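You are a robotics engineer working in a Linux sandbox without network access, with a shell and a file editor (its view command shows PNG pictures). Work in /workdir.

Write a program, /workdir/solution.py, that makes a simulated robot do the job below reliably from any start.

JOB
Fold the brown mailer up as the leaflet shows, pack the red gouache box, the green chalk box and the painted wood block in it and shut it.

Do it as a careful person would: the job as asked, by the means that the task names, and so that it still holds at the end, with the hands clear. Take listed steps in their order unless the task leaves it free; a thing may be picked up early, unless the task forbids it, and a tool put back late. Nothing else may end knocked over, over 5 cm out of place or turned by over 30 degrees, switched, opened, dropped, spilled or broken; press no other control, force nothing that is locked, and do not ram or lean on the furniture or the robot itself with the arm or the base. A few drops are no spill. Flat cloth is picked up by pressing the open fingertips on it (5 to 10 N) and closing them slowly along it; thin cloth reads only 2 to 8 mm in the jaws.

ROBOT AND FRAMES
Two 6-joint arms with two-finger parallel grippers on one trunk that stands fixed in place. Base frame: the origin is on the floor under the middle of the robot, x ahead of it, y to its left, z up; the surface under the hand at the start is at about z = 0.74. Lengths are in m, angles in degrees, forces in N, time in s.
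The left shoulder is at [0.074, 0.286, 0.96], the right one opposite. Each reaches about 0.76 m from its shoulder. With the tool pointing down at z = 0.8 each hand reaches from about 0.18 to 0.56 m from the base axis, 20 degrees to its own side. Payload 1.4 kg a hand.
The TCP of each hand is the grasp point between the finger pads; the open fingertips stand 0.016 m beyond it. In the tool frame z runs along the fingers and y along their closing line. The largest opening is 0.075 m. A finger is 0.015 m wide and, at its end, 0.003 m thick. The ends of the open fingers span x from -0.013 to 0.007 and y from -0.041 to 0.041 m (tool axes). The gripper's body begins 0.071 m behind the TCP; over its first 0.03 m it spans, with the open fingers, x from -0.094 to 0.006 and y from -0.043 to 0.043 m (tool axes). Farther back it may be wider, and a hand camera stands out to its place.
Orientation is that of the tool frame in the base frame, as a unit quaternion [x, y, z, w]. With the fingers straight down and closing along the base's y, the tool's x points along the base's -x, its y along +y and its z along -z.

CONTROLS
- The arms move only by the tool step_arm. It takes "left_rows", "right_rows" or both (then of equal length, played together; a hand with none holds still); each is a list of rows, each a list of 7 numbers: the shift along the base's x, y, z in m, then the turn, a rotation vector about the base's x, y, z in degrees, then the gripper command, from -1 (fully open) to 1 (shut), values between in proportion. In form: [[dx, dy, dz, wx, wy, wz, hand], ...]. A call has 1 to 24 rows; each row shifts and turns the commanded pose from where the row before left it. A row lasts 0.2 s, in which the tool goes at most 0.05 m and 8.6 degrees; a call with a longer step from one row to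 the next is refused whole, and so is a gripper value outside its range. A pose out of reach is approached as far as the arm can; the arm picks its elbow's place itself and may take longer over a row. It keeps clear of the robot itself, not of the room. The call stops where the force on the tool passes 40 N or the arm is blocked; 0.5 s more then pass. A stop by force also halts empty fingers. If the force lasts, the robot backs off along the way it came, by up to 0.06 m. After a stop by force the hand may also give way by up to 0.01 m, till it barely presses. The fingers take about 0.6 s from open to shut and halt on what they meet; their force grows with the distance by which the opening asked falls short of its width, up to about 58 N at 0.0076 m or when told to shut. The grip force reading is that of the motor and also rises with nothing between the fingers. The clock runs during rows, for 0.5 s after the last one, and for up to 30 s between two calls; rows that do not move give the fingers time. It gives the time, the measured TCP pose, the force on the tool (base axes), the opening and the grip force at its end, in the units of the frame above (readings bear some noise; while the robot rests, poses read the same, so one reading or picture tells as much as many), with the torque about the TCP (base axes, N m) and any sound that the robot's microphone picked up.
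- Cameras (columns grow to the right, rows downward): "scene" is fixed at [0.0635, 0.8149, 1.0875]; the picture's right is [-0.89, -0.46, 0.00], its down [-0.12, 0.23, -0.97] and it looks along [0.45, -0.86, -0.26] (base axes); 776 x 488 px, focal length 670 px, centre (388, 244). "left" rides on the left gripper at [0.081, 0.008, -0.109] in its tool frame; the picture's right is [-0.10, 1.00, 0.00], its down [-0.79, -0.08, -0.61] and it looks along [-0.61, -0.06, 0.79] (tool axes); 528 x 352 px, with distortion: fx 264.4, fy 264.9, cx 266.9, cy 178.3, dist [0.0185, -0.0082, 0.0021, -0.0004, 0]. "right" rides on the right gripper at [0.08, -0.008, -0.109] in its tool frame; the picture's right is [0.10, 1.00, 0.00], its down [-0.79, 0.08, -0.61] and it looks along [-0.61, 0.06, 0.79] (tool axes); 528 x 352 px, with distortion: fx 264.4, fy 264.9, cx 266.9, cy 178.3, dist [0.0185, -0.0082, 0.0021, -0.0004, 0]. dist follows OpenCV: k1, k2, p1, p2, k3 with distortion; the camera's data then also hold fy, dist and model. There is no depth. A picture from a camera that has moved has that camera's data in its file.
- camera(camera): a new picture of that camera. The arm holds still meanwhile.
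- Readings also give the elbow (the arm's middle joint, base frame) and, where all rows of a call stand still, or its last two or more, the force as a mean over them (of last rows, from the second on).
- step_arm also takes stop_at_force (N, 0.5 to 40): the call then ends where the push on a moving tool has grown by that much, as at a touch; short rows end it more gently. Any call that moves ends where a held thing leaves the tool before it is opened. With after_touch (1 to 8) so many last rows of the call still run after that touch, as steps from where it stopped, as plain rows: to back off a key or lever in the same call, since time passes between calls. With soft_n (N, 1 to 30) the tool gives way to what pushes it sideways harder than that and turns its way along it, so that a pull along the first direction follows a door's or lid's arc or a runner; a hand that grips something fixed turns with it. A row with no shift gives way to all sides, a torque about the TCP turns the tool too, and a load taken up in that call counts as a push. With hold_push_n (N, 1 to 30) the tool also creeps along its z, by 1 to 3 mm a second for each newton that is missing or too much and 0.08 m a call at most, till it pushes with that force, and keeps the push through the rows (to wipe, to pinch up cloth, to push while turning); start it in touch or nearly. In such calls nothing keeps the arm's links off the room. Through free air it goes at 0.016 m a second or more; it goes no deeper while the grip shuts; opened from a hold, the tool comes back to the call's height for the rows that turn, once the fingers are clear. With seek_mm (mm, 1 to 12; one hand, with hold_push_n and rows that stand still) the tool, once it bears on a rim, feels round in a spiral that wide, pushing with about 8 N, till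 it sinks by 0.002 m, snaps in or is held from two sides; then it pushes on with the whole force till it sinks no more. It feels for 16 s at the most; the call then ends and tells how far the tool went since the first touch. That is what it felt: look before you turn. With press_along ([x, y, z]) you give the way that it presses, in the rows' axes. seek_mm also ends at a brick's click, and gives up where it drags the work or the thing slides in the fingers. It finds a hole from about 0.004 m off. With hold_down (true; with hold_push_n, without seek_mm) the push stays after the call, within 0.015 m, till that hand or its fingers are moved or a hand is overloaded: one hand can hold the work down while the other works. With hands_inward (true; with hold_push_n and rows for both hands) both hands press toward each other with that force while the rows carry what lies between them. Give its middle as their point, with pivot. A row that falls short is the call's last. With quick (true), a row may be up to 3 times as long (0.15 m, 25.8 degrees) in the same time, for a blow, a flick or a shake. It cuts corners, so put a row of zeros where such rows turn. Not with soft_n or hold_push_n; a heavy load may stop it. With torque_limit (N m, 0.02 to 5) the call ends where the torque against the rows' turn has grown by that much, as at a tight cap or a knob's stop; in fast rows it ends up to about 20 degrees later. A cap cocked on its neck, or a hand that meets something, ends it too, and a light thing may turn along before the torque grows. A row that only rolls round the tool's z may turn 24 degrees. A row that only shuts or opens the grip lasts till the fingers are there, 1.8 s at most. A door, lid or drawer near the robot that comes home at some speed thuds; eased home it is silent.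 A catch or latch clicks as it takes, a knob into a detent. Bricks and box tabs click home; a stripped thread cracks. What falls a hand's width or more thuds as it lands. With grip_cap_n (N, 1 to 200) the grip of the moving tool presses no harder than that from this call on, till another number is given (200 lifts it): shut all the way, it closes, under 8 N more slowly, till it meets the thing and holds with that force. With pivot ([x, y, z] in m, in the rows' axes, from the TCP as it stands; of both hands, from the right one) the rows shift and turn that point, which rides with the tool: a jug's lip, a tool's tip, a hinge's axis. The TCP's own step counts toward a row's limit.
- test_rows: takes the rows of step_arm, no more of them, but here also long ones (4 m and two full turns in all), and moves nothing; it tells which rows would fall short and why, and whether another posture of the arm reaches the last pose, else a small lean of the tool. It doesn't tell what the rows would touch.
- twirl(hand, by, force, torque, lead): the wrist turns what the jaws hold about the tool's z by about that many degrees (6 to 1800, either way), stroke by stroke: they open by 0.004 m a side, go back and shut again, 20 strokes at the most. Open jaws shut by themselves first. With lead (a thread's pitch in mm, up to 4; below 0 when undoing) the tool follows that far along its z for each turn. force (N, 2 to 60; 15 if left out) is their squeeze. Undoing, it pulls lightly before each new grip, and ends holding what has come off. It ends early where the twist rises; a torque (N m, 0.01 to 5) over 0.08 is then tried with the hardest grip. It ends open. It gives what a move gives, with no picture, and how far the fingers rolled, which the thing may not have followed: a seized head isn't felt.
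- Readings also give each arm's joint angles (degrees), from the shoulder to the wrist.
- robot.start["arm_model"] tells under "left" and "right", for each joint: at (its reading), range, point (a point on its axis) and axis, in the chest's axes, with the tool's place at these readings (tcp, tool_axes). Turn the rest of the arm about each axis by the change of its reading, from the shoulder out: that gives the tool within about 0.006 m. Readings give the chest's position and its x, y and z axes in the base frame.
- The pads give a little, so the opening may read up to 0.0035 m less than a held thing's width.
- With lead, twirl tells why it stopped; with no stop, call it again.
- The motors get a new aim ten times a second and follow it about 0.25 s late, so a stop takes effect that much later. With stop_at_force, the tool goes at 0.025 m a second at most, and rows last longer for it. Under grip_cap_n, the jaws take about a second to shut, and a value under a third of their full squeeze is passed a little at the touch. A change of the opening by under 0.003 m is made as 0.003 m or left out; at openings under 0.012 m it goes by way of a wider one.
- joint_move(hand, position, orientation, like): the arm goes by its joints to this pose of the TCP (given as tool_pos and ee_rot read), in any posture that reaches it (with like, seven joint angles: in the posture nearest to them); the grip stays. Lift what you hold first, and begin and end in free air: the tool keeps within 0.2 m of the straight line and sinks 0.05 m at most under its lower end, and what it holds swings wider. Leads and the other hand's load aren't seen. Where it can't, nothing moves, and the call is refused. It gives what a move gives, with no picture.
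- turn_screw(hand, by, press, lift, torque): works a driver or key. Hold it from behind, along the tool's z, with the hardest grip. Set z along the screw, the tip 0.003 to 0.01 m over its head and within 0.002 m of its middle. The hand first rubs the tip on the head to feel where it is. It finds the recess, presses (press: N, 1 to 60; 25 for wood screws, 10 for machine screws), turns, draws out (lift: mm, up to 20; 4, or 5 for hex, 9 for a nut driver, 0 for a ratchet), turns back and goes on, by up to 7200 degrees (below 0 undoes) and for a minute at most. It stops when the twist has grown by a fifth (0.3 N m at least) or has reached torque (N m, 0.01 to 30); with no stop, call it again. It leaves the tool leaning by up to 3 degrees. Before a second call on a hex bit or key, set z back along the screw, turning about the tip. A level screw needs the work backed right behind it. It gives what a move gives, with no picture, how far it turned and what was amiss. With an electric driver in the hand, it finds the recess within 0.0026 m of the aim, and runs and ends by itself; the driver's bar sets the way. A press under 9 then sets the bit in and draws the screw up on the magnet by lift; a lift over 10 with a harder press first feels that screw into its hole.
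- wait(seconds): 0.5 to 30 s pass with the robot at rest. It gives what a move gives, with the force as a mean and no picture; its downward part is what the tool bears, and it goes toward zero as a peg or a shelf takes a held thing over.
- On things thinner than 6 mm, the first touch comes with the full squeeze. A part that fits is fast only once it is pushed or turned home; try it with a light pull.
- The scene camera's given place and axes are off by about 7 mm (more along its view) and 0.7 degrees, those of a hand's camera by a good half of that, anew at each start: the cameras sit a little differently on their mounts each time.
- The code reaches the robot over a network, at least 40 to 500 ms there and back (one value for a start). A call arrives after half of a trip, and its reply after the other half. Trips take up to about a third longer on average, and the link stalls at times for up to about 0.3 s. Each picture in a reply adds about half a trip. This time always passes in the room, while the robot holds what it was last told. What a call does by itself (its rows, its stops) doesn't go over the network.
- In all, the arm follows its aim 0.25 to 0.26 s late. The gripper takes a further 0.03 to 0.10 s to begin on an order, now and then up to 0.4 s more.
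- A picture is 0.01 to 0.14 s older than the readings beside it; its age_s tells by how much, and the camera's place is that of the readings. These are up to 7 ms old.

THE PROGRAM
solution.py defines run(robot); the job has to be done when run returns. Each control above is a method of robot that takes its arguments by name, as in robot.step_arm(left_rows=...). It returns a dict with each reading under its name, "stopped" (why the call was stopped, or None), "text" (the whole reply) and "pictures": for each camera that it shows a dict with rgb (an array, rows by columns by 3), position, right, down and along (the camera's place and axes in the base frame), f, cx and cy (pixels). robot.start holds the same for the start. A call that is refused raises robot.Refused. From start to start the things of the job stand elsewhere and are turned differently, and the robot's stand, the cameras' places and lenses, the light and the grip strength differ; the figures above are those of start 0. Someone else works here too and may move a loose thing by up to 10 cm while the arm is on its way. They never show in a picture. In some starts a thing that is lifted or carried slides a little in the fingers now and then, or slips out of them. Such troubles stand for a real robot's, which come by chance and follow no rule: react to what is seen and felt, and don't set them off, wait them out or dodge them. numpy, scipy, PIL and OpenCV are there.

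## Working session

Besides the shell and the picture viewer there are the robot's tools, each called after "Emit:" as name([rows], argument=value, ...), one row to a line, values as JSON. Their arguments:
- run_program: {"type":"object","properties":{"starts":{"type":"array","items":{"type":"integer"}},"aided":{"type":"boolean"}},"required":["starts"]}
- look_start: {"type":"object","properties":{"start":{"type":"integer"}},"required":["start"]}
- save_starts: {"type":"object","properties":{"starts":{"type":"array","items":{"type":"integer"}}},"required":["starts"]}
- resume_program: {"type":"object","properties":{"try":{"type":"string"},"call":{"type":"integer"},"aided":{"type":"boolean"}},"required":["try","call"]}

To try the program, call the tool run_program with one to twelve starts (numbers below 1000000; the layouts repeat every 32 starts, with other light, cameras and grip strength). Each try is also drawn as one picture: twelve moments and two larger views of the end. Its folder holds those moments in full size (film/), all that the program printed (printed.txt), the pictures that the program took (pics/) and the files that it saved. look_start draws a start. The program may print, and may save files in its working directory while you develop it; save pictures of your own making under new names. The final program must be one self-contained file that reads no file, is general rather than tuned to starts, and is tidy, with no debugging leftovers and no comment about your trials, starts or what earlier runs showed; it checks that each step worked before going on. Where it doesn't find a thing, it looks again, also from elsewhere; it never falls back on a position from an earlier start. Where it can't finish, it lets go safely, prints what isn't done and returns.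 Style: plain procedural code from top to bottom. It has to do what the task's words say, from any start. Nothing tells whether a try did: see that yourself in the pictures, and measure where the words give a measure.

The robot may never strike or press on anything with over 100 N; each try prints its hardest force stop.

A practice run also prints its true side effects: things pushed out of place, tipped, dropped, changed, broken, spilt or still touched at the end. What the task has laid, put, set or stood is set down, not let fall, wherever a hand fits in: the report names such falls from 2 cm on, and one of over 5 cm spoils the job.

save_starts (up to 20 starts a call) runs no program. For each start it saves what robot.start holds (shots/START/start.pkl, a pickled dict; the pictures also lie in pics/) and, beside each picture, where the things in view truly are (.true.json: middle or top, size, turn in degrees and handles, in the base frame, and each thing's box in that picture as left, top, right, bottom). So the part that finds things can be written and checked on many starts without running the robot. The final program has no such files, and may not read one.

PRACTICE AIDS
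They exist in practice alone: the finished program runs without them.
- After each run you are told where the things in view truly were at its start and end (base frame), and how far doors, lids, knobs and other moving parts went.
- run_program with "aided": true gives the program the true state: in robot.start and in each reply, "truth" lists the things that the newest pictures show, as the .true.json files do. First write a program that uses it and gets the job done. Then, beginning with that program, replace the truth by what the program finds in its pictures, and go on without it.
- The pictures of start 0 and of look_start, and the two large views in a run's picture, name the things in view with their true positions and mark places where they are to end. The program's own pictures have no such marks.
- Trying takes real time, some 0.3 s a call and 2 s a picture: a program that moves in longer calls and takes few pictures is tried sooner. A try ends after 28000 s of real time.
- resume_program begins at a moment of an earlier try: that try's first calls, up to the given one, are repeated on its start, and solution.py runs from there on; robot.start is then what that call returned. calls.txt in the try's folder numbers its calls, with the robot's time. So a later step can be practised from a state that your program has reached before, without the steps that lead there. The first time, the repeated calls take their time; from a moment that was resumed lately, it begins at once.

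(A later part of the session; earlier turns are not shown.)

```bash
cd /workdir; sed -n 1,400p steps.py
```

```text
from vision import *

PACKING_PITCH = 33


def place(hand, ahead, out, up):
    """Point given from the middle of the base panel: away from the robot, towards the hand's side, above the table."""
    x, y, yaw = state['box']
    return np.array([x, y, TABLE]) + rot_z(wrap(yaw, 90)) @ [ahead, hand * out, up]


def tool_axes(hand, lean, pitch=0, spin=0):
    """The body leans out to the hand's side by lean and back to the robot by pitch; spin turns the camera inwards."""
    return rot_x(-hand * lean) @ rot_y(-pitch) @ rot_z(hand * spin) @ DOWN


def key(hand, ahead, out, up, lean, pitch=0, spin=0, gap=0, finger=0, push=(0, 0, 0), contact=(0, 0, 0), tilt=0, **pace):
    """finger 1: the point is the tip of the outer finger, -1: of the inner one. push: ahead, out, up. tilt turns the tool as the lid turns in shutting."""
    rot = rot_z(wrap(state['box'][2], 90)) @ rot_y(-tilt) @ tool_axes(hand, lean, pitch, spin)
    at = place(hand, ahead, out, up) - finger * hand * max(gap, 0) / 2 * rot[:, 1]
    return dict(at=at, rot=rot, gap=gap, push=place(hand, *push) - place(hand, 0, 0, 0), contact=contact, **pace)


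def rise(hand, up=150):
    at = state[hand]['aim']['at']
    return [dict(push=np.zeros(3), at=at + [0, 0, 6]), dict(at=[at[0], at[1], max(TABLE + up, at[2] + 6)])]


def let_go(hand, gap=40, back=70):
    aim = state[hand]['aim']
    return [dict(gap=gap, push=np.zeros(3), rows=3), dict(at=aim['at'] - back * aim['rot'][:, 2])]


def aside(hand):
    return key(hand, -35, 200, 120, 20, 25)


def resting(hand):
    return dict(at=[350, 310 * hand, TABLE + 200], rot=tool_axes(hand, 10, 15))


def withdraw():
    """Lets go of whatever is held and takes both hands up and out of the way."""
    for hand in HANDS:
        state[hand]['aim']['gap'] = read_gap(hand)
        for keys in (lambda: let_go(hand, min(read_gap(hand) + 16, OPEN)), lambda: rise(hand, 255 if hand * read_tip(hand)[0][1] < 100 else 130),
                     lambda: [resting(hand)]):
            try:
                move(hand, *keys())
            except Trouble as trouble:
                print(trouble)
    regain_command()


def need(fact, what):
    if not fact:
        raise Trouble(what)


def pinching(hand, layers):
    return abs(read_gap(hand) - CARD * layers) < 2.2


def persist(what, step, *arguments, tries=4):
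    """A step looks first, does what is still missing and tells whether it found its work done."""
    for _ in range(tries + 1):
        try:
            if step(*arguments):
                return
        except Trouble as trouble:
            print('Trying again:', trouble)
            withdraw()
    raise Trouble(what)


def look_with_both(x, y, out, up, lean, pitch, spin, gap=OPEN):
    move_both({hand: [dict(at=[x, y + hand * out, TABLE + up], rot=tool_axes(hand, lean, pitch, spin), gap=gap, push=np.zeros(3))] for hand in HANDS})
    return [take_picture(hand) for hand in HANDS]


def survey():
    """Finds the blank and calibrates both arms on its outline."""
    best = {hand: (0, None, None) for hand in HANDS}
    for view in [(340, 40, 190, 200, 0, 0, -50), (380, 40, 260, 190, 0, 0, -85), (310, 40, 150, 200, 0, 0, 0)]:
        for picture in look_with_both(*view):
            score, pose = search_blank(picture)
            if score > best[picture['hand']][0]:
                best[picture['hand']] = score, picture, pose
        if min(score for score, *_ in best.values()) > 0.5:
            break
    need(min(score for score, *_ in best.values()) > 0.35, 'the flat mailer was not found')
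    views = [best[hand][1:] for hand in HANDS]
    pose = views[0][1]
    middle = pose[:2] + rot_z(pose[2])[:2, 1] * 60
    x, y = np.clip(middle[0], 370, 420), np.clip(middle[1], -30, 90)
    for ahead, *view in [(-30, 120, 130, 35, 0, 0, 40), (20, 150, 130, 10, -5, -70, 0), (-40, 110, 110, 15, 15, -25, 20),
                         (10, 110, 110, 45, -10, 20, 60), (-30, 110, 60, 40, 5, -10, 0), (30, 170, 70, 5, 20, -80, 0),
                         (20, 130, 170, 20, 10, -45, 75), (-20, 190, 60, 0, 0, -20, 30), (-10, 150, 90, 15, -5, -40, 0)]:
        views += [(picture, None) for picture in look_with_both(x + ahead, y, *view)]
    x, errors = calibrate(views, pose)
    state.update(box=x[:3], folds={}, items={}, table=table_seen([picture for picture, _ in views]))
    for hand in HANDS:
        arm = state[hand]
        arm['aim']['at'], arm['aim']['rot'] = true_tip(hand, arm['joints'])
    note('survey')


def find_items(items, views=1):
    """Looks over both sides of the table, from one place after the other, until these items are found."""
    best = {item: (0.6, None) for item in items}
    for count, view in enumerate([(300, 0, 340, 200, 0, 0, 0), (390, 0, 250, 200, 0, 0, 65), (420, 0, 400, 170, 0, 0, -70), (300, 0, 220, 170, 0, 10, -15)], 1):
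        pictures = look_with_both(*view)
        state['table'] |= table_seen(pictures)
        for item in items:
            for picture in pictures:
                score, pose = search_item(item, picture, [410, 300 * picture['hand']], 290)
                if score > best[item][0]:
                    best[item] = score, fit_item(item, picture, pose)[0]
        if count >= views and min(score for score, _ in best.values()) > 0.7:
            break
    for item, (_, pose) in best.items():
        need(pose is not None, 'the %s was not found' % item)
        state['items'][item] = pose
    state['found'] = best


def grip_axes(heading, pitch):
    return rot_z(heading) @ rot_y(-pitch) @ DOWN


def over_item(pose, heading, pitch, up, gap, back=0, **pace):
    return dict(at=[pose[0] - back * cos(heading), pose[1] - back * sin(heading), TABLE + up], rot=grip_axes(heading, pitch), gap=gap, push=np.zeros(3), **pace)


def room_at_item(hand, pose, heading, pitch):
    """The least room that the arm has in reaching down to an item: in its joints, beside the robot's platform and beside the standing box."""
    room = []
    for point in over_item(pose, heading, pitch, 7, 0), over_item(pose, heading, pitch, 55, 0, 20):
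        parts = point['at'] + np.array([(89, 0, -136), (-44, 0, -182), (-90, 0, -80)]) @ point['rot'].T
        room += [inverse(hand, point['at'] - FINGER_TIP * point['rot'][:, 2], point['rot'])[1] - 8,
                 np.hypot(np.maximum(parts[:, 0] - 150, 0), np.maximum(parts[:, 2] - 893, 0)).min() - 45]
        if state['folds']:
            room.append(np.linalg.norm(np.maximum(abs(parts[:, :2] - state['box'][:2]) - [62, 145], 0), axis=1).min() - 40)
    return min(room)


def grip_for(pose):
    """Hand, heading and pitch for taking an item by its long sides, with the pitch for packing if there is room."""
    hand = 1 if pose[1] > 0 else -1
    grips = [(heading, pitch, room_at_item(hand, pose, heading, pitch)) for pitch in range(PACKING_PITCH, -30, -6) for heading in wrap(pose[2] + np.array([0, 180]))]
    heading, pitch, _ = max(grips, key=lambda grip: (min(grip[2], 0), grip[1], grip[2]))
    return hand, heading, pitch


def holding(hand, item):
    return abs(read_gap(hand) - ITEMS[item][1] + 1) < 5


def pick_up(item):
    """Looks at the item from just above until it lies where the hand expects it, then takes it a little off the table."""
    for _ in range(7):
        pose = state['items'][item]
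        hand, heading, pitch = grip_for(pose)
        move(-hand, *rise(-hand, 130), resting(-hand))
        open_table = np.clip(pose[0], 360, 520), hand * np.clip(hand * pose[1], 330, 420)
        move(hand, *rise(hand, 55), over_item(open_table, heading / 2, 15, 110, OPEN), over_item(pose, heading, pitch, 55, OPEN, 20), dict(rows=2))
        picture = take_picture(hand)
        score, seen = search_item(item, picture, pose, 130)
        if score < 0.6:
            move(hand, *rise(hand))
            find_items([item])
            continue
        state['items'][item] = seen = fit_item(item, picture, seen)[0]
        note('hover', hand); state['hovered'](item, score, picture)
        if np.hypot(*(seen - pose)[:2]) > 15 or abs(wrap(seen[2] - heading, 180)) > 8:
            continue
        heading += wrap(seen[2] - heading, 180)
        over = lambda *height_and_gap, **pace: over_item(seen, heading, pitch, *height_and_gap, **pace)
        move(hand, over(28, OPEN, rows=3), over(7, OPEN, step=4), over(7, OPEN, rows=2), over(7, 0), dict(rows=6), grip_cap_n=12)
        note('grasp', hand)
        if holding(hand, item):
            move(hand, over(35, 0, rows=3), over_item(open_table, heading / 2, pitch, 35, 0, step=25))
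            if holding(hand, item):
                return hand, heading, pitch
        move(hand, dict(gap=OPEN))
    raise Trouble('the %s could not be picked up' % item)


def distance_from(mask):
    return MAP_CELL * cv2.distanceTransform(np.uint8(mask == 0), cv2.DIST_L2, 3)


def distance_to(pose):
    return np.linalg.norm(map_points()[..., :2] - pose[:2], axis=2)


def put_aside(item, hand, heading, pitch):
    """Sets the item down on a free place beside the work, lying so that it can be taken for packing."""
    room = distance_from(state['work area'] | ~state['table'])
    for other, pose in state['items'].items():
        if other != item:
            room = np.minimum(room, distance_to(pose) - 45)
    points = map_points()[::3, ::3].reshape(-1, 3)
    merit = 6 * np.minimum(room[::3, ::3].ravel(), 65) - np.linalg.norm(points[:, :2] - [400, 370 * hand], axis=1)
    spots = (points[i] * [1, 1, 0] for i in np.argsort(-merit)[:1500])
    spot = next((spot for spot in spots if min(room_at_item(hand, spot, 0, tilt) for tilt in (pitch, PACKING_PITCH)) > 4), state['items'][item])
    move(hand, over_item(spot, 0, pitch, 35, 0, step=25))
    carried = holding(hand, item)
    move(hand, over_item(spot, 0, pitch, 16, 0, rows=2), over_item(spot, 0, pitch, 5, 0, step=3), dict(rows=2), dict(gap=OPEN), over_item(spot, 0, pitch, 120, OPEN))
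    note('parked', hand)
    state['items'][item] = spot
    if not carried:
        find_items([item])


def blank_route():
    """Poses that take the blank crosswise, with the lid before one hand and the front wall before the other."""
    pose, hand, far = state['box'], state['lid_hand'], state['far']
    change = np.r_[[np.clip(far - 245, 355, 400), 20 - 70 * hand] - pose[:2], wrap(90 - 90 * hand - pose[2])]
    poses = pose + np.outer(np.linspace(0, 1, 4 + int(max(abs(change[2]) / 3, np.hypot(*change[:2]) / 8))), change)
    corners = np.vstack(CORNERS)[:, :2]
    for later in poses[1:]:
        later[0] -= max(0, on_blank(later, corners)[:, 0].max() - max(far, on_blank(pose, corners)[:, 0].max()))
    return poses


def clear_work_area():
    find_items(ITEMS, views=2)
    x, y, _ = np.moveaxis(map_points(), -1, 0)
    state['edge'] = x[cv2.erode(np.uint8(state['table']), np.ones((7, 15))).sum(1) > 20].min() - 3 * MAP_CELL
    state['table'] |= (footprint(state['box']) > 0) | (np.min([distance_to(pose) for pose in state['items'].values()], 0) < 70)
    state['table'] = cv2.morphologyEx(np.uint8(state['table']), cv2.MORPH_CLOSE, np.ones((13, 13))) * (x > state['edge']) > 0
    state['far'] = x[~state['table'] & (x > 560) & (abs(y - 20) < 170)].min(initial=800) - 15
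    state['lid_hand'] = 1 if cos(state['box'][2]) > 0 else -1
    state['work area'] = sum(footprint(pose) for pose in blank_route()) + (np.hypot(x - 392, y) < 245) + ((abs(x - 385) < 80) & (abs(y) < 285)) > 0
    room = distance_from(state['work area'])
    state['surveyed']()
    for item, pose in list(state['items'].items()):
        if room[distance_to(pose) < MAP_CELL].min(initial=999) < 55:
            put_aside(item, *pick_up(item))


def look_at_blank(guess):
    middle = guess[:2] + rot_z(guess[2])[:2, 1] * 60
    pictures = look_with_both(np.clip(middle[0] - 50, 310, 400), np.clip(middle[1], -30, 90), 130, 190, 5, 0, -20, 0)
    pose, _, agreeing = fit_mailer(pictures, guess, {}, reaches=(30, 20, 12, 6, 3), doubt=(40, 40, 15))
    if agreeing < 150:
        pose, _, agreeing = fit_mailer(pictures, max(map(search_blank, pictures), key=lambda match: match[0])[1], {})
    need(agreeing > 100, 'the flat mailer was lost from sight')
    state['box'] = pose
    note('seen %d' % agreeing)


def on_blank(pose, points):
    return np.asarray(points) @ rot_z(pose[2])[:2, :2].T + pose[:2]


def drag_blank(poses):
    """Two fingertips press on the blank, far apart, and take it through these poses."""
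    spots = np.array([(side * u, v) for side in (1, -1) for u, v in [(113, -90), (113, 90), (108, 185), (125, 0), (200, 0)]])
    tracks = np.array([on_blank(pose, spots) for pose in poses])
    apart = tracks[:, :, None] - tracks[:, None]
    cost = {hand: (np.maximum(max(240, state['edge'] + 20) - tracks[..., 0], 0) + np.maximum(np.hypot(tracks[..., 0] - 60, tracks[..., 1] - 300 * hand) - 510, 0)).max(0)
            for hand in HANDS}
    merit = np.minimum(apart[..., 1].min(0), 260) - 4 * (cost[1][:, None] + cost[-1])
    chosen = dict(zip(HANDS, np.unravel_index(merit.argmax(), merit.shape)))

    def touch(hand, i, up, force=0, pull=(0, 0), **pace):
        x, y = tracks[i, chosen[hand]]
        rot = tool_axes(hand, np.clip(22 - hand * y / 12, 0, 25), np.clip((x - 330) / 8, 0, 25), np.clip(x - 340, -70, 0))
        return dict(at=[x, y, TABLE + up], rot=rot, gap=0, push=[*pull, -force], **pace)

    def pulling(hand, i):
        way = tracks[i, chosen[hand]] - tracks[i - 1, chosen[hand]]
        return touch(hand, i, CARD, 8, 3.5 * way / (np.linalg.norm(way) + 0.3) + extra[hand])

    move_both({hand: [touch(hand, 0, 70), touch(hand, 0, 25), touch(hand, 0, 12, rows=2), touch(hand, 0, CARD, step=3), touch(hand, 0, CARD, 8, rows=3)] for hand in HANDS})
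    extra = {hand: np.zeros(2) for hand in HANDS}
    for part in np.array_split(np.arange(1, len(poses)), 3) + [[-1, -1]]:
        move_both({hand: [pulling(hand, i) for i in part] for hand in HANDS})
        for hand in HANDS:
            extra[hand] = np.clip(extra[hand] + 0.12 * (state[hand]['aim']['at'] - read_tip(hand)[0])[:2], -3, 3)
    note('drag', 2)
    move_both({hand: [touch(hand, -1, CARD, 3, rows=2), touch(hand, -1, 10), touch(hand, -1, 70)] for hand in HANDS})
    state['box'] = poses[-1]


def turn_blank():
    for _ in range(6):
        look_at_blank(state['box'])
        poses = blank_route()
        turn, shift = abs(poses[-1, 2] - poses[0, 2]), np.hypot(*(poses[-1] - poses[0])[:2])
        if turn < 4 and shift < 15:
            return True
        drag_blank(poses[:int(np.ceil(len(poses) / np.ceil(max(turn / 50, shift / 130))))])


def look_at_box(loose, views=((-15, 150, 175, 3, 0, -85, OPEN), (-70, 150, 170, 10, 15, -50)), farther={}):
    """Finds the mailer anew and gives the angles of the loose creases. A hand may stand farther out than the view says."""
    pictures, fits = [], []
    for ahead, out, *view in views:
        move_both({hand: [key(hand, ahead, out + farther.get(hand, 0), *view)] for hand in HANDS})
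        pictures += [take_picture(hand) for hand in HANDS]
    regain_command()
    for shift in [(0, 0, 0)] + [(80 * cos(angle), 80 * sin(angle), 0) for angle in range(0, 360, 45)]:
        pose = search_mailer(pictures, state['box'] + shift, state['folds'], [])[0] if any(shift) else state['box']
        fits.append(fit_mailer(pictures, *search_mailer(pictures, pose, state['folds'], loose), dict.fromkeys(loose, 8)))
        if fits[-1][2] > 75 * len(pictures):
            break
    pose, folds, agreeing = max(fits, key=lambda fit: fit[2])
    pose, folds = state['looked'](pictures, loose, pose, folds, agreeing, len(fits))
    need(agreeing > 30 * len(pictures), 'the mailer was lost from sight')
    state.update(box=pose, folds=folds)
    return [folds[name] for name in loose]


def hold(hand, ahead, out, lean, pitch=0, spin=0, force=15, over=110):
    k = lambda up, **more: key(hand, ahead, out, up, lean, pitch, spin, **more)
    return [k(over), k(25), k(12, rows=2), k(CARD, step=3), k(CARD, push=(0, 0, -force), rows=3)]


def trailing(hand):
    """How far the fingertips are from their aim: ahead, out, up."""
    return (read_tip(hand)[0] - state[hand]['aim']['at']) @ rot_z(wrap(state['box'][2], 90)) * [1, hand, 1]


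def lift_edge(hand, ahead, hinge, length, pitch=0, top=68):
    """Presses a finger's pad against the edge of a flat flap and takes it up, so that it stays off the table."""
    edge = hinge + length
    k = lambda out, up, lean=10, **more: key(hand, ahead, out, up + 6 * sin(pitch), lean, pitch, gap=60, finger=1, **more)

    def arc(a, force=12, **pace):
        return k(hinge + length * cos(a), length * sin(a) + min(floor, 0), 10 - min(a, 26), push=(0, -force * cos(a), -force * sin(a) / 2), **pace)

    for _ in range(4):
        move(hand, k(edge + 16, 45), k(edge + 16, 20), k(edge + 16, 7, rows=2), k(edge + 16, 0, step=3), k(edge + 16, 0, push=(0, 0, -7), rows=3),
             k(edge, 0, push=(0, -6, -7), step=3), k(edge, 0, push=(0, -12, -6), rows=4))
        note('press', hand)
        floor = trailing(hand)[2]
        if trailing(hand)[1] > -16:
            move(hand, arc(1, rows=4), arc(14, rows=8), arc(28, rows=4))
        if trailing(hand)[1] > -20:
            move(hand, *[arc(a, np.interp(a, [28, 60], [12, 8])) for a in range(32, top + 1, 4)])
        note('top', hand)
        lifted = np.linalg.norm(trailing(hand)) < 20
        move(hand, dict(push=np.zeros(3), rows=3), k(edge + 16, 50, rows=4))
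        if lifted:
            return
    raise Trouble('the edge of a flap could not be lifted')


def settle(hand):
    """Leans harder by as much as the fingertips trail their aim."""
    aim = state[hand]['aim']
    move(hand, dict(push=aim['push'] + np.clip((aim['at'] - read_tip(hand)[0]) * [0.3, 0.3, 0.5], -4, 4), rows=2))


def look_at_walls():
    return look_at_box(['front', 'back'], [(-70, 190, 190, 15, 15, -50)], {state['lid_hand']: 100})


def start_front_wall():
    """Lifts the front wall's edge off the table, so that a finger can get under it later."""
    hand = state['lid_hand']
    if state['folds'].get('front') and look_at_walls()[0] > 12:
        return True
    move_both({hand: hold(hand, 10, 10, 42, force=20), -hand: [key(-hand, 25, 150, 120, 8, gap=60)]})
    lift_edge(-hand, 25, 56.5, 68.5)
    move(hand, *rise(hand, 60))
    state['folds']['front'] = 20


def on_wall(hand, angle, lean, reach=52, **more):
    """Shut fingertips on the outside of the front or back wall as it stands at this angle."""
    return key(hand, 20, 56.5 + reach * cos(angle) + 3 * sin(angle), 1.5 + reach * sin(angle) - 3 * cos(angle), lean, **more)


def overfold_wall(hand, first, leans):
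    """Folds a wall far past upright, as it springs back by about two fifths."""
    lean = lambda angle: np.interp(angle, [40, 95], leans)
    move(hand, *[on_wall(hand, a, lean(a), push=np.interp(a, [30, 140], [0, 4]) * np.array([0, -sin(a), cos(a)])) for a in np.linspace(first, 142, 13)])
    pause(5)
    note('dwelt', hand)
    move(hand, *[on_wall(hand, a, leans[1]) for a in np.linspace(142, 70, 8)[1:]])


def pull_lid_up(hand):
    """Takes the tuck and pulls the lid and the back wall up with it, so that they stay off the table."""
    def holding_tuck(back, slope, gap=0, beyond=0, pull=2, **pace):
        out, up = 56.5 + 178.8 * cos(back) + (44 + beyond) * cos(slope), 1.5 + 178.8 * sin(back) + (44 + beyond) * sin(slope)
        return key(hand, 0, out, up, 90 - slope, 20, gap=gap, push=(0, pull * cos(back), pull * sin(back)), **pace)

    move_both({hand: [key(hand, 0, 320, 90, 10)], -hand: [key(-hand, 0, 130, 100, 20)]})
    move(-hand, *hold(-hand, -20, -165, 38, force=20, over=80))
    lift_edge(hand, 0, 235.3, 63.7)
    move(-hand, *rise(-hand, 40), *hold(-hand, 0, 25, 55, force=18, over=70))
    move(hand, holding_tuck(0, 42, 70, 61, 0), holding_tuck(0, 42, 70, 4, 0, step=12), holding_tuck(0, 42, 10, pull=0, rows=6))
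    shut(hand, 25)
    note('pinch', hand)
    need(pinching(hand, 1), 'the fingers missed the tuck')
```

```bash
cd /workdir; sed -n 400,790p steps.py
```

```text
    need(pinching(hand, 1), 'the fingers missed the tuck')
    move(hand, *[holding_tuck(*shape) for shape in np.linspace((0, 42), (85, 72), 17)[1:]])
    note('up', hand)
    pause(2)
    move(hand, *[holding_tuck(*shape, pull=1) for shape in np.linspace((85, 72), (45, 52), 7)[1:]], holding_tuck(45, 52, 40, pull=0, rows=4), holding_tuck(45, 52, 40, 45, 0))
    note('let go', hand)


def fold_back_wall():
    hand = state['lid_hand']
    angle = state['folds'].get('back', 0) > 10 and look_at_walls()[1]
    if angle > 70:
        return True
    state['folds'].update(back=81, tuck=8)
    if angle < 10:
        pull_lid_up(hand)
    else:
        move(-hand, *hold(-hand, 0, 25, 55, force=18, over=90))
    move(hand, key(hand, 10, 325, 150, 45), key(hand, 10, 310, 36, 60), key(hand, 10, 200, 24, 62), on_wall(hand, 35, 62, step=12))
    note('under', hand)
    overfold_wall(hand, 45, (62, 40))
    move(hand, key(hand, 10, 190, 60, 40), key(hand, 0, 280, 120, 30))
    move(-hand, key(-hand, 0, 25, CARD + 3, 55, rows=3), key(-hand, 0, 120, 70, 55))
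    note('free', hand)


def over_lid(hand):
    """The way of the hand on the lid's side over the standing lid to the middle of the box."""
    return [key(hand, 0, 240, 270, 25, 35), key(hand, 0, 0, 275, 10, 38), key(hand, 0, -25, 200, 0, 30)]


def fold_front_wall():
    hand = -state['lid_hand']
    if state['folds']['front'] > 70 and look_at_walls()[0] > 70:
        return True
    state['folds']['front'] = 81
    move(hand, key(hand, 20, 240, 90, 40))
    move(-hand, *over_lid(-hand), key(-hand, -20, -20, 40, 0, 30), *hold(-hand, -20, 20, 0, 30, over=30))
    note('hold', -hand)
    move(hand, key(hand, 20, 150, 60, 45), key(hand, 20, 145, 25, 45), key(hand, 20, 140, 8, 45), on_wall(hand, 10, 45, 58, rows=2))
    overfold_wall(hand, 25, (48, 48))
    move(hand, key(hand, 10, 130, 110, 30), key(hand, 0, 260, 130, 30))
    move(-hand, *rise(-hand, 30), key(-hand, -20, -20, 60, 0, 30), *over_lid(-hand)[::-1])
    note('free', hand)


def turn_box():
    """Takes the front wall and turns the box so that the lid is at the far side."""
    hand = state['lid_hand']
    if abs(wrap(state['box'][2] + 90)) < 45:
        look_at_box(['front', 'back'])
        return True
    grip = lambda up, gap, out=-58, **more: key(hand, -35, out, up, 0, 20, gap=gap, **more)
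    move_both({hand: over_lid(hand), -hand: [key(-hand, 0, 330, 150, 20)]})
    move(hand, grip(110, 0, -20), grip(110, 70, -52), grip(42, 70, -52), grip(42, 10, -56, rows=5))
    shut(hand, 25)
    note('grip', hand)
    need(pinching(hand, 1), 'the fingers missed the front wall')
    first, aim = state['box'], state[hand]['aim']
    change = np.r_[[392, 0] - first[:2], wrap(-90 - first[2])]
    middle = np.r_[first[:2], 0]
    move(hand, *[dict(at=middle + np.r_[t * change[:2], 0] + rot_z(t * change[2]) @ (aim['at'] - middle), rot=rot_z(t * change[2]) @ aim['rot'])
                 for t in np.linspace(0, 1, 21)[1:]])
    state['box'] = first + change
    move(hand, dict(gap=40, rows=4), *rise(hand, 130))
    note('turned', hand)


def on_ear(end, angle, wall, up, reach=38):
    """A point just outside the ear of the back wall (end 1) or of the front wall (end -1): ahead, out, up."""
    inward = reach * sin(angle) - 4 * cos(angle)
    return end * (56.5 + up * cos(wall) - inward * sin(wall)), 87.4 + reach * cos(angle) + 4 * sin(angle), 1.5 + up * sin(wall) + inward * cos(wall)


def sweep_back_ear(hand):
    """The push stays low, where it folds the ear sooner than its wall."""
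    def sweeping(a):
        tip = on_ear(1, a, np.interp(a, [90, 168], [80, 60]), np.interp(a, [30, 80, 115, 150], [21, 28, 28, 23]), np.interp(a, [20, 60, 100, 140], [30, 23, 23, 35]))
        return key(hand, *tip, np.interp(a, [70, 130], [58, 46]), np.interp(a, [20, 120], [-6, 35]), np.interp(a, [60, 130], [0, 35]))

    move(hand, key(hand, 20, 220, 80, 50, 10), key(hand, 92, 190, 35, 58, 0), key(hand, 90, 120, 23, 58, -3, step=15))
    for part in np.split(np.linspace(0, 160, 24), 6):
        move(hand, *map(sweeping, part))
        note('sweep', hand)
    settle(hand)
    pause(3)
    note('dwelt', hand)
    move(hand, *map(sweeping, (145, 130, 110, 90)), key(hand, 5, 150, 55, 50, 25, 10))
    note('free', hand)


def erect_back_wall(hand):
    """A fingertip behind the lid's wing brings the back wall up again."""
    on_wing = lambda angle, out=115, **more: key(hand, 60 + 120 * cos(angle), out, 120 * sin(angle), 58, 12, **more)
    move(hand, key(hand, 40, 230, 100, 50, 10), on_wing(40, 190), *map(on_wing, range(40, 93, 4)), dict(rows=3))
    move(hand, on_wing(68, step=8), on_wing(68, 200), aside(hand))
    state['folds']['back'] = 79
    note('erect', hand)


def pinch_front_ear(hand):
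    """One finger sweeps the ear round, then both pinch it against the wall."""
    def far_finger(ahead, out, up, gap, pitch=0, spin=-90, **more):
        return key(hand, ahead, out, up, 49, pitch, spin, gap, finger=1, **more)

    sweeping = lambda a, *pose, **pace: far_finger(*on_ear(-1, a, 82, 24, np.interp(a, [30, 70], [41, 33])), *pose, **pace)
    move(hand, far_finger(0, 190, 70, 0, 0), far_finger(-65, 165, 35, 0, 5, -100), far_finger(-85, 150, 28, 0, 10, -112), far_finger(-85, 131, 26, 0, 15, -112, step=15),
         *[sweeping(a, 0, 20, -112) for a in np.linspace(0, 56, 8)])
    note('sweep', hand)
    move(hand, sweeping(56, 0))
    note('turn', hand)
    move(hand, sweeping(56, 60, rows=10))
    note('open', hand)
    for part in np.split(np.linspace(62, 115, 9), 3):
        move(hand, *[sweeping(a, 60) for a in part])
        note('sweep', hand)
    move(hand, far_finger(-32, 60, 22, 40, rows=4), far_finger(-51, 56, 22, 10, rows=5), dict(rows=6))
    note('over', hand)
    move(hand, far_finger(-25, 70, 22, 50, rows=5), far_finger(-22, 100, 22, 54, rows=3), far_finger(-22, 150, 70, 54))
    note('free', hand)


def fold_ears(hand):
    folds, front, back = state['folds'], ('front ear', -hand), ('back ear', -hand)
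    if back in folds:
        look_at_box(['front', 'back', front, back])
        folds = state['folds']
    if min(folds.get(front, 0), folds.get(back, 0)) > 65:
        return True
    inside = lambda ahead, up, out=52, **more: key(-hand, ahead, out, up, 10, 30, -25, **more)
    move_both({-hand: [inside(-30, 105), *hold(-hand, 3, 52, 10, 30, -25, over=60)], hand: [key(hand, -20, 190, 120, 30, 20)]})
    note('hold', -hand)
    if folds['back'] < 73:
        erect_back_wall(hand)
    if folds.get(back, 0) <= 65:
        folds[back] = 86
        sweep_back_ear(hand)
    if folds.get(front, 0) <= 65:
        folds[front] = 86
        pinch_front_ear(hand)
    erect_back_wall(hand)
    move(-hand, inside(3, 10, rows=2), inside(0, 60), inside(-30, 105, 60), aside(-hand))


def bearing(hand, ahead, top, gap, pitch=47, force=0, drag=0, out=87.4, share=1, lean=0, **more):
    """Fingers astride a side of the box; ahead, out and top are the place of the palm's edge."""
    return key(hand, *([ahead, out, top] - tool_axes(hand, lean, pitch) @ PALM * [1, hand, 1]), lean, pitch,
               gap=gap, push=(drag, 0, -force), contact=share * PALM, **more)


def hold_astride(hand, force):
    k = lambda up, **more: key(hand, 0, 84, up, 3, 30, gap=50, **more)
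    return [key(hand, -25, 87, 105, 3, 32, gap=50), k(65), k(25), k(12, rows=2), k(CARD, step=3), k(CARD, push=(0, 0, -force), rows=3)]


def draw_ears_down(hand):
    """Stands both walls upright: the palm drags the front ear along, then the fingers draw the back ear down."""
    move(hand, dict(push=np.zeros(3), rows=2), bearing(hand, -61, 86, 34, 42), bearing(hand, -61, 82, 28, 53), bearing(hand, -61, 73, 28, 53, step=3),
         bearing(hand, -61, 73, 28, 53, 3, rows=2))
    move(hand, bearing(hand, -46, 70, 28, 53, 4, 1, step=4))
    note('drag', hand)
    move(hand, bearing(hand, -46, 70, 0, 53, 4, rows=3), dict(rows=4), grip_cap_n=14)
    move(hand, bearing(hand, -46, 69, 0, 41, 16, share=0.6, rows=6), dict(rows=2))
    note('stroke', hand)


def astride(hand, outer, inner, ahead=0, pitch=32, **more):
    """outer, inner: the tips of the two fingers at a side wall, as out and up."""
    (out, up), (across, higher) = np.add(outer, inner) / 2, np.subtract(inner, outer)
    return key(hand, ahead, out, up, np.degrees(np.arctan2(higher, -across)), pitch, gap=np.hypot(across, higher), **more)


def scoop_side(hand):
    scooping = lambda angle: key(hand, -10, 90.7 + 108 * cos(angle), 1.5 + 108 * sin(angle), 48, 15 + angle / 6, gap=np.clip(angle - 35, 0, 52), finger=-1)
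    move(hand, key(hand, -10, 275, 45, 48, 15), key(hand, -10, 270, 25, 48, 15, rows=4), key(hand, -10, 252, 8, 48, 15, rows=4), dict(scooping(3), step=12),
         *map(scooping, range(10, 86, 5)), astride(hand, (99, 58), (62, 102), rows=3))
    note('in', hand)


def gather_side(hand):
    """Takes up a side that has been rolled before and has sprung half open."""
    move(hand, astride(hand, (215, 90), (170, 140), -10, 25), astride(hand, (175, 25), (140, 90), -10, 25, step=15), astride(hand, (130, 40), (95, 105), -5, 28, step=8),
         astride(hand, (99, 52), (60, 105), step=8))
    note('gather', hand)


def press_crest(hand):
    """The palm bears on the crest of the rolled side while the fingers knead it, till the tabs click into their slots."""
    crest = lambda top, gap, force=0, out=87, **more: bearing(hand, -40, top, gap, 47, force, out=out, **more)
    move(hand, astride(hand, (95, 36), (66, 36), 28, 47, rows=3), crest(82, 24, out=84, rows=3), crest(76, 24, 5, 84, rows=3), crest(75, 24, 12, 86, rows=2), grip_cap_n=50)
    for _ in range(4):
        for squeeze, keys in [(50, [crest(75, 0, 14, 89, rows=4), dict(rows=2)]),
                              (4, [crest(74, 0, 14, 90, rows=3), crest(72, 0, 28, 92, rows=4), crest(72, 0, 28, 88, lean=-7, rows=5), dict(rows=3)]),
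                              (50, [crest(72, 18, 28, 92, rows=4), dict(rows=2)]),
                              (50, [crest(72, 0, 24, lean=-3, rows=4), dict(rows=2)]),
                              (12, [crest(72, 0, 28, 82, lean=-8, rows=5), dict(rows=3)]),
                              (50, [crest(72, 20, 24, 78, lean=-7, rows=6), dict(rows=2)])]:
            move(hand, *keys, grip_cap_n=squeeze)
            note('crest', hand)
            if state['clicks'] or read_gap(hand) < 2 * CARD:
                return


def leave_side(hand):
    move(hand, dict(push=np.zeros(3), gap=max(26, state[hand]['aim']['gap']), rows=5), key(hand, 5, 87.3, 70, 0, 40, gap=32), key(hand, -25, 87.3, 105, 0, 35, gap=32), aside(hand))


def fold_side(hand):
    """First lifts the side's edge off the table, so that a finger can get under it. Then rolls the side over the ears and locks it."""
    outer, top, inner = [(name, -hand) for name in ('outer', 'top', 'inner')]
    clicked = state['folds'].get(top) == 90
    look_at_box([outer, inner] if inner in state['folds'] else ['front', 'back'])
    folds = state['folds']
    if clicked and folds[outer] > 75:
        folds.update({outer: 90, inner: 90})
        return True
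    flat = folds.get(outer, 0) < 25 and folds.get(inner, 0) < 8
    move_both({-hand: hold_astride(-hand, 20 if flat else 15), hand: [key(hand, -29, 220, 120, 15, 20, gap=60)]})
    note('hold', -hand)
    if flat:
        folds.update({outer: 0, inner: 15})
        lift_edge(hand, -29, 165, 72.5, 18, 76)
        leave_side(-hand)
        return False
    (gather_side if folds[outer] > 25 else scoop_side)(hand)
    folds.update({outer: 50, top: 30, inner: 73})
    state['clicks'] = 0
    move(hand, astride(hand, (99, 52), (48, 86), 5, 35, rows=3))
    note('level', hand)
    if folds.get(('top', hand)) != 90:
        draw_ears_down(-hand)
    move(hand, astride(hand, (99, 48), (46, 62), 15, 40, rows=3), astride(hand, (98, 42), (50, 46), 26, 46, rows=3))
    note('rolled', hand)
    press_crest(hand)
    leave_side(hand)
    leave_side(-hand)
    note('left', 2)
    if state['clicks']:
        folds.update(dict.fromkeys([outer, top, inner, 'front', 'back', ('front ear', -hand), ('back ear', -hand)], 90))


def look_into_box(hand, item, floor):
    """Tells whether the item lies in the box."""
    move(hand, key(hand, -30, 60, 170, 15, 10, -80, OPEN))
    picture = take_picture(hand)
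    score, pose = search_item(item, picture, state['box'], 45, floor)
    note('inbox', hand); state['packed'](item, score, pose, picture)
    move(hand, aside(hand))
    return score > 0.5


def pack(item, floor):
    """Lays the item in the middle of the box, on what lies there already."""
    look_at_box([], [(-70, 150, 170, 10, 15, -50)])
    hand, heading, pitch = pick_up(item)
    if pitch != PACKING_PITCH:
        put_aside(item, hand, heading, pitch)
        return False
    carrying = lambda ahead, out, up, **pace: key(hand, ahead, out, up, 0, PACKING_PITCH, **pace)
    move(hand, dict(rot=carrying(0, 0, 0)['rot']), carrying(-25, 190, 35, step=25), carrying(-25, 165, 97), carrying(-25, 0, 97, step=25), carrying(0, 0, 92))
    note('carry', hand)
    if holding(hand, item):
        move(hand, carrying(0, 0, floor + 22, step=15), carrying(0, 0, floor + 5, step=3), dict(rows=2))
        note('down', hand)
    move(hand, dict(gap=ITEMS[item][1] + 24), dict(rows=2), key(hand, -5, 0, 100, 0, PACKING_PITCH, gap=OPEN))
    return look_into_box(hand, item, floor)


def on_lid(lid, tuck, reach, off):
    """Ahead and up of a point off the outside of the tuck (reach from its crease) or of the lid (reach below 0)."""
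    slope = lid + tuck * (reach > 0)
    return np.array([56.5 - 109.6 * sin(lid) - reach * sin(slope) + off * cos(slope), 70.7 + 109.6 * cos(lid) + reach * cos(slope) + off * sin(slope)])


def look_at_lid(*loose):
    return look_at_box(list(loose), [(-10, 230, 210, 15, 0, -85, OPEN), (-70, 230, 210, 15, 15, -50, OPEN)])


def fold_tuck(hand):
    """The other hand reaches over the flat wing and pinches the edge of the lid, while a fingertip sweeps the tuck round."""
    def sweeping(tuck, out=45, reach=42):
        ahead, up = on_lid(0, tuck, reach, 7.5)
        return key(hand, ahead, out, up, 70, np.interp(tuck, [0, 70], [26, 10]), -90, tilt=np.interp(tuck, [0, 140], [-45, 20]))

    if look_at_lid('tuck')[0] > 42:
        return True
    state['folds']['tuck'] = 60
    at_lid = lambda out, gap, **more: key(-hand, 55, out, 125 + (out - 68) / 3, 72, 3, -90, gap, **more)
    move(-hand, key(-hand, 20, 210, 150, 50, 15, -55, 60), at_lid(170, 66), at_lid(68, 66, step=20), at_lid(68, 10, rows=6))
    shut(-hand, 25)
    note('clamp', -hand)
    need(pinching(-hand, 1), 'the fingers missed the lid')
    move(hand, key(hand, 40, 190, 190, 55, 15, -50), sweeping(-30, 130), sweeping(-30), *map(sweeping, np.linspace(-20, 130, 17)))
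    note('swept', hand)
    pause(2)
    move(hand, *map(sweeping, np.linspace(120, 45, 6)), sweeping(45, 130))
    move(-hand, at_lid(68, 50, rows=4), at_lid(170, 50))
    note('free', hand)


def at_wing(hand, angle, gap, reach=42, **more):
    """The nearer fingertip on the outside of the wing as it stands at this angle."""
    return key(hand, 55 - reach * sin(angle) + 3 * cos(angle), 79.7 + reach * cos(angle) + 2 * sin(angle), 112, 76, 3, -90, gap, finger=-1, **more)


def fold_wing(hand):
    """The other hand holds the front wall. One finger sweeps the wing round, then both pinch it against the lid."""
    wing = 'wing', -hand
    if state['folds'].get(wing, 0) > 55 and look_at_lid(wing)[0] > 55:
        state['folds'][wing] = 96
        return True
    at_front = lambda up, gap, **more: key(-hand, -56.5, 45 + (up - 48) / 2, up, 35, 0, -90, gap, **more)
    move_both({-hand: [at_front(125, 44), at_front(48, 44, step=15), at_front(48, 10, rows=4)], hand: [key(hand, 20, 220, 160, 50, 15, -55)]})
    shut(-hand, 25)
    note('front', -hand)
    need(pinching(-hand, 1), 'the fingers missed the front wall')
    move(hand, at_wing(hand, -25, 0, 105), at_wing(hand, -50, 0, 55),
         *[at_wing(hand, a, np.interp(a, [45, 85, 125], [0, 66, 58])) for a in np.linspace(-35, 45, 9)])
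    note('sweep', hand)
    move(hand, *[at_wing(hand, a, np.interp(a, [45, 85, 125], [0, 66, 58])) for a in np.linspace(55, 125, 8)])
    note('sweep', hand)
    move(hand, at_wing(hand, 178, 0, 23, rows=8))
    pause(0.5)
    note('pinch', hand)
    need(read_gap(hand) > CARD + 0.8, 'the fingers missed the wing')
    state['folds'][wing] = 96
    move(hand, at_wing(hand, 125, 58, rows=6), at_wing(hand, 85, 62, rows=4), key(hand, 20, 170, 130, 70, 8, -80, 60), key(hand, -20, 230, 150, 40, 15, -55))
    move(-hand, at_front(48, 40, rows=4), at_front(125, 40), key(-hand, -50, 200, 170, 30, 0, -85))
    note('left', 2)


def around_tuck(hand, lid, tuck, above=0, **pace):
    """One fingertip on the lid and one on the tuck, at the same distance from their crease."""
    tilt, force = lid + tuck / 2 - 90, 2.5 * (tuck > 90 and not above) * np.interp(lid, [15, 30], [1, 0])
    on_top, on_tuck = on_lid(lid, tuck, -36, 1.5), on_lid(lid, tuck, 36, 1.5)
    ahead, up = (on_top + on_tuck) / 2 + (6 + above) * np.array([-sin(tilt), cos(tilt)])
    return key(hand, ahead, 52, up, 70, 7, -90, min(np.linalg.norm(on_top - on_tuck) + above, OPEN), push=(force * sin(lid), 0, -force * cos(lid)), tilt=tilt, **pace)


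def on_top_of_lid(hand, lid, tilt=8, gap=OPEN, **more):
    ahead, up = on_lid(lid, 0, -36, 1.5) + 6 * np.array([-sin(tilt), cos(tilt)])
    return key(hand, ahead, 52, up, 70, 7, -90, gap, finger=1, tilt=tilt, **more)


def lead_tuck_in(hand, first):
    """Pinches the tuck towards the lid and lowers both till the tuck's edge is behind the front wall. If it lands on the wall, pinches harder."""
    move(hand, key(hand, 40 - first, 170, 220, 55, 15, -50, 60), around_tuck(hand, first, 85, 45), around_tuck(hand, first, 85, 10, step=12),
         around_tuck(hand, first + 2, 95, rows=4), around_tuck(hand, max(first, 10), 122, rows=6), grip_cap_n=8)
    note('V', hand)
    for tuck in (130, 140, 150):
        move(hand, *[around_tuck(hand, lid, tuck) for lid in np.linspace(max(first, 15), 46, 8)], grip_cap_n=8)
        note('L46', hand)
        lag = trailing(hand)[2]
        move(hand, *[around_tuck(hand, lid, tuck) for lid in range(48, 67, 2)], grip_cap_n=8)
        note('L66', hand)
        if trailing(hand)[2] < lag + 6:
            return
        first = 30
    raise Trouble('the tuck did not pass the front wall')


def shut_lid(hand):
    first = look_at_lid('lid', 'tuck')[0]
    if first > 72:
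        return True
    state['folds'].update(lid=30, tuck=65)
    lead_tuck_in(hand, np.clip(first, 0, 45))
    state['folds'].update(lid=90, tuck=90)
    on_top = lambda *pose, **more: on_top_of_lid(hand, *pose, **more)
    move(hand, on_top(71, 22, 44, rows=5), on_top(75, gap=56, rows=5), on_top(78, rows=4), grip_cap_n=8)
    note('open', hand)
    move(hand, *map(on_top, range(81, 91, 3)), on_top(91, push=(0, 0, -7), rows=3))
    note('down', hand)
    pause(8)
    move(hand, on_top(90, rows=2), on_top(84, rows=4), on_top(70, rows=3), key(hand, -30, 170, 130, 50, 15, -50))
    note('free', hand)


def jobs():
    floors = CARD + np.cumsum([0] + [height for _, _, height, _ in ITEMS.values()])
    return [('turn', 'turning the blank', turn_blank), ('edge', "lifting the front wall's edge", start_front_wall), ('back', 'folding the back wall', fold_back_wall),
            ('front', 'folding the front wall', fold_front_wall), ('box', 'turning the box', turn_box),
            *[('ears%+d' % hand, 'folding the %s ears' % HANDS[hand], fold_ears, hand) for hand in HANDS],
            *[('side%+d' % hand, 'locking the %s side' % HANDS[hand], fold_side, hand) for hand in HANDS],
            *[(item[:3], 'packing the ' + item, pack, item, floor) for item, floor in zip(ITEMS, floors)],
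            ('tuck', 'folding the tuck', fold_tuck, 1), *[('wing%+d' % hand, 'folding the %s wing' % HANDS[hand], fold_wing, hand) for hand in HANDS],
            ('shut', 'shutting the lid', shut_lid, -1)]
```

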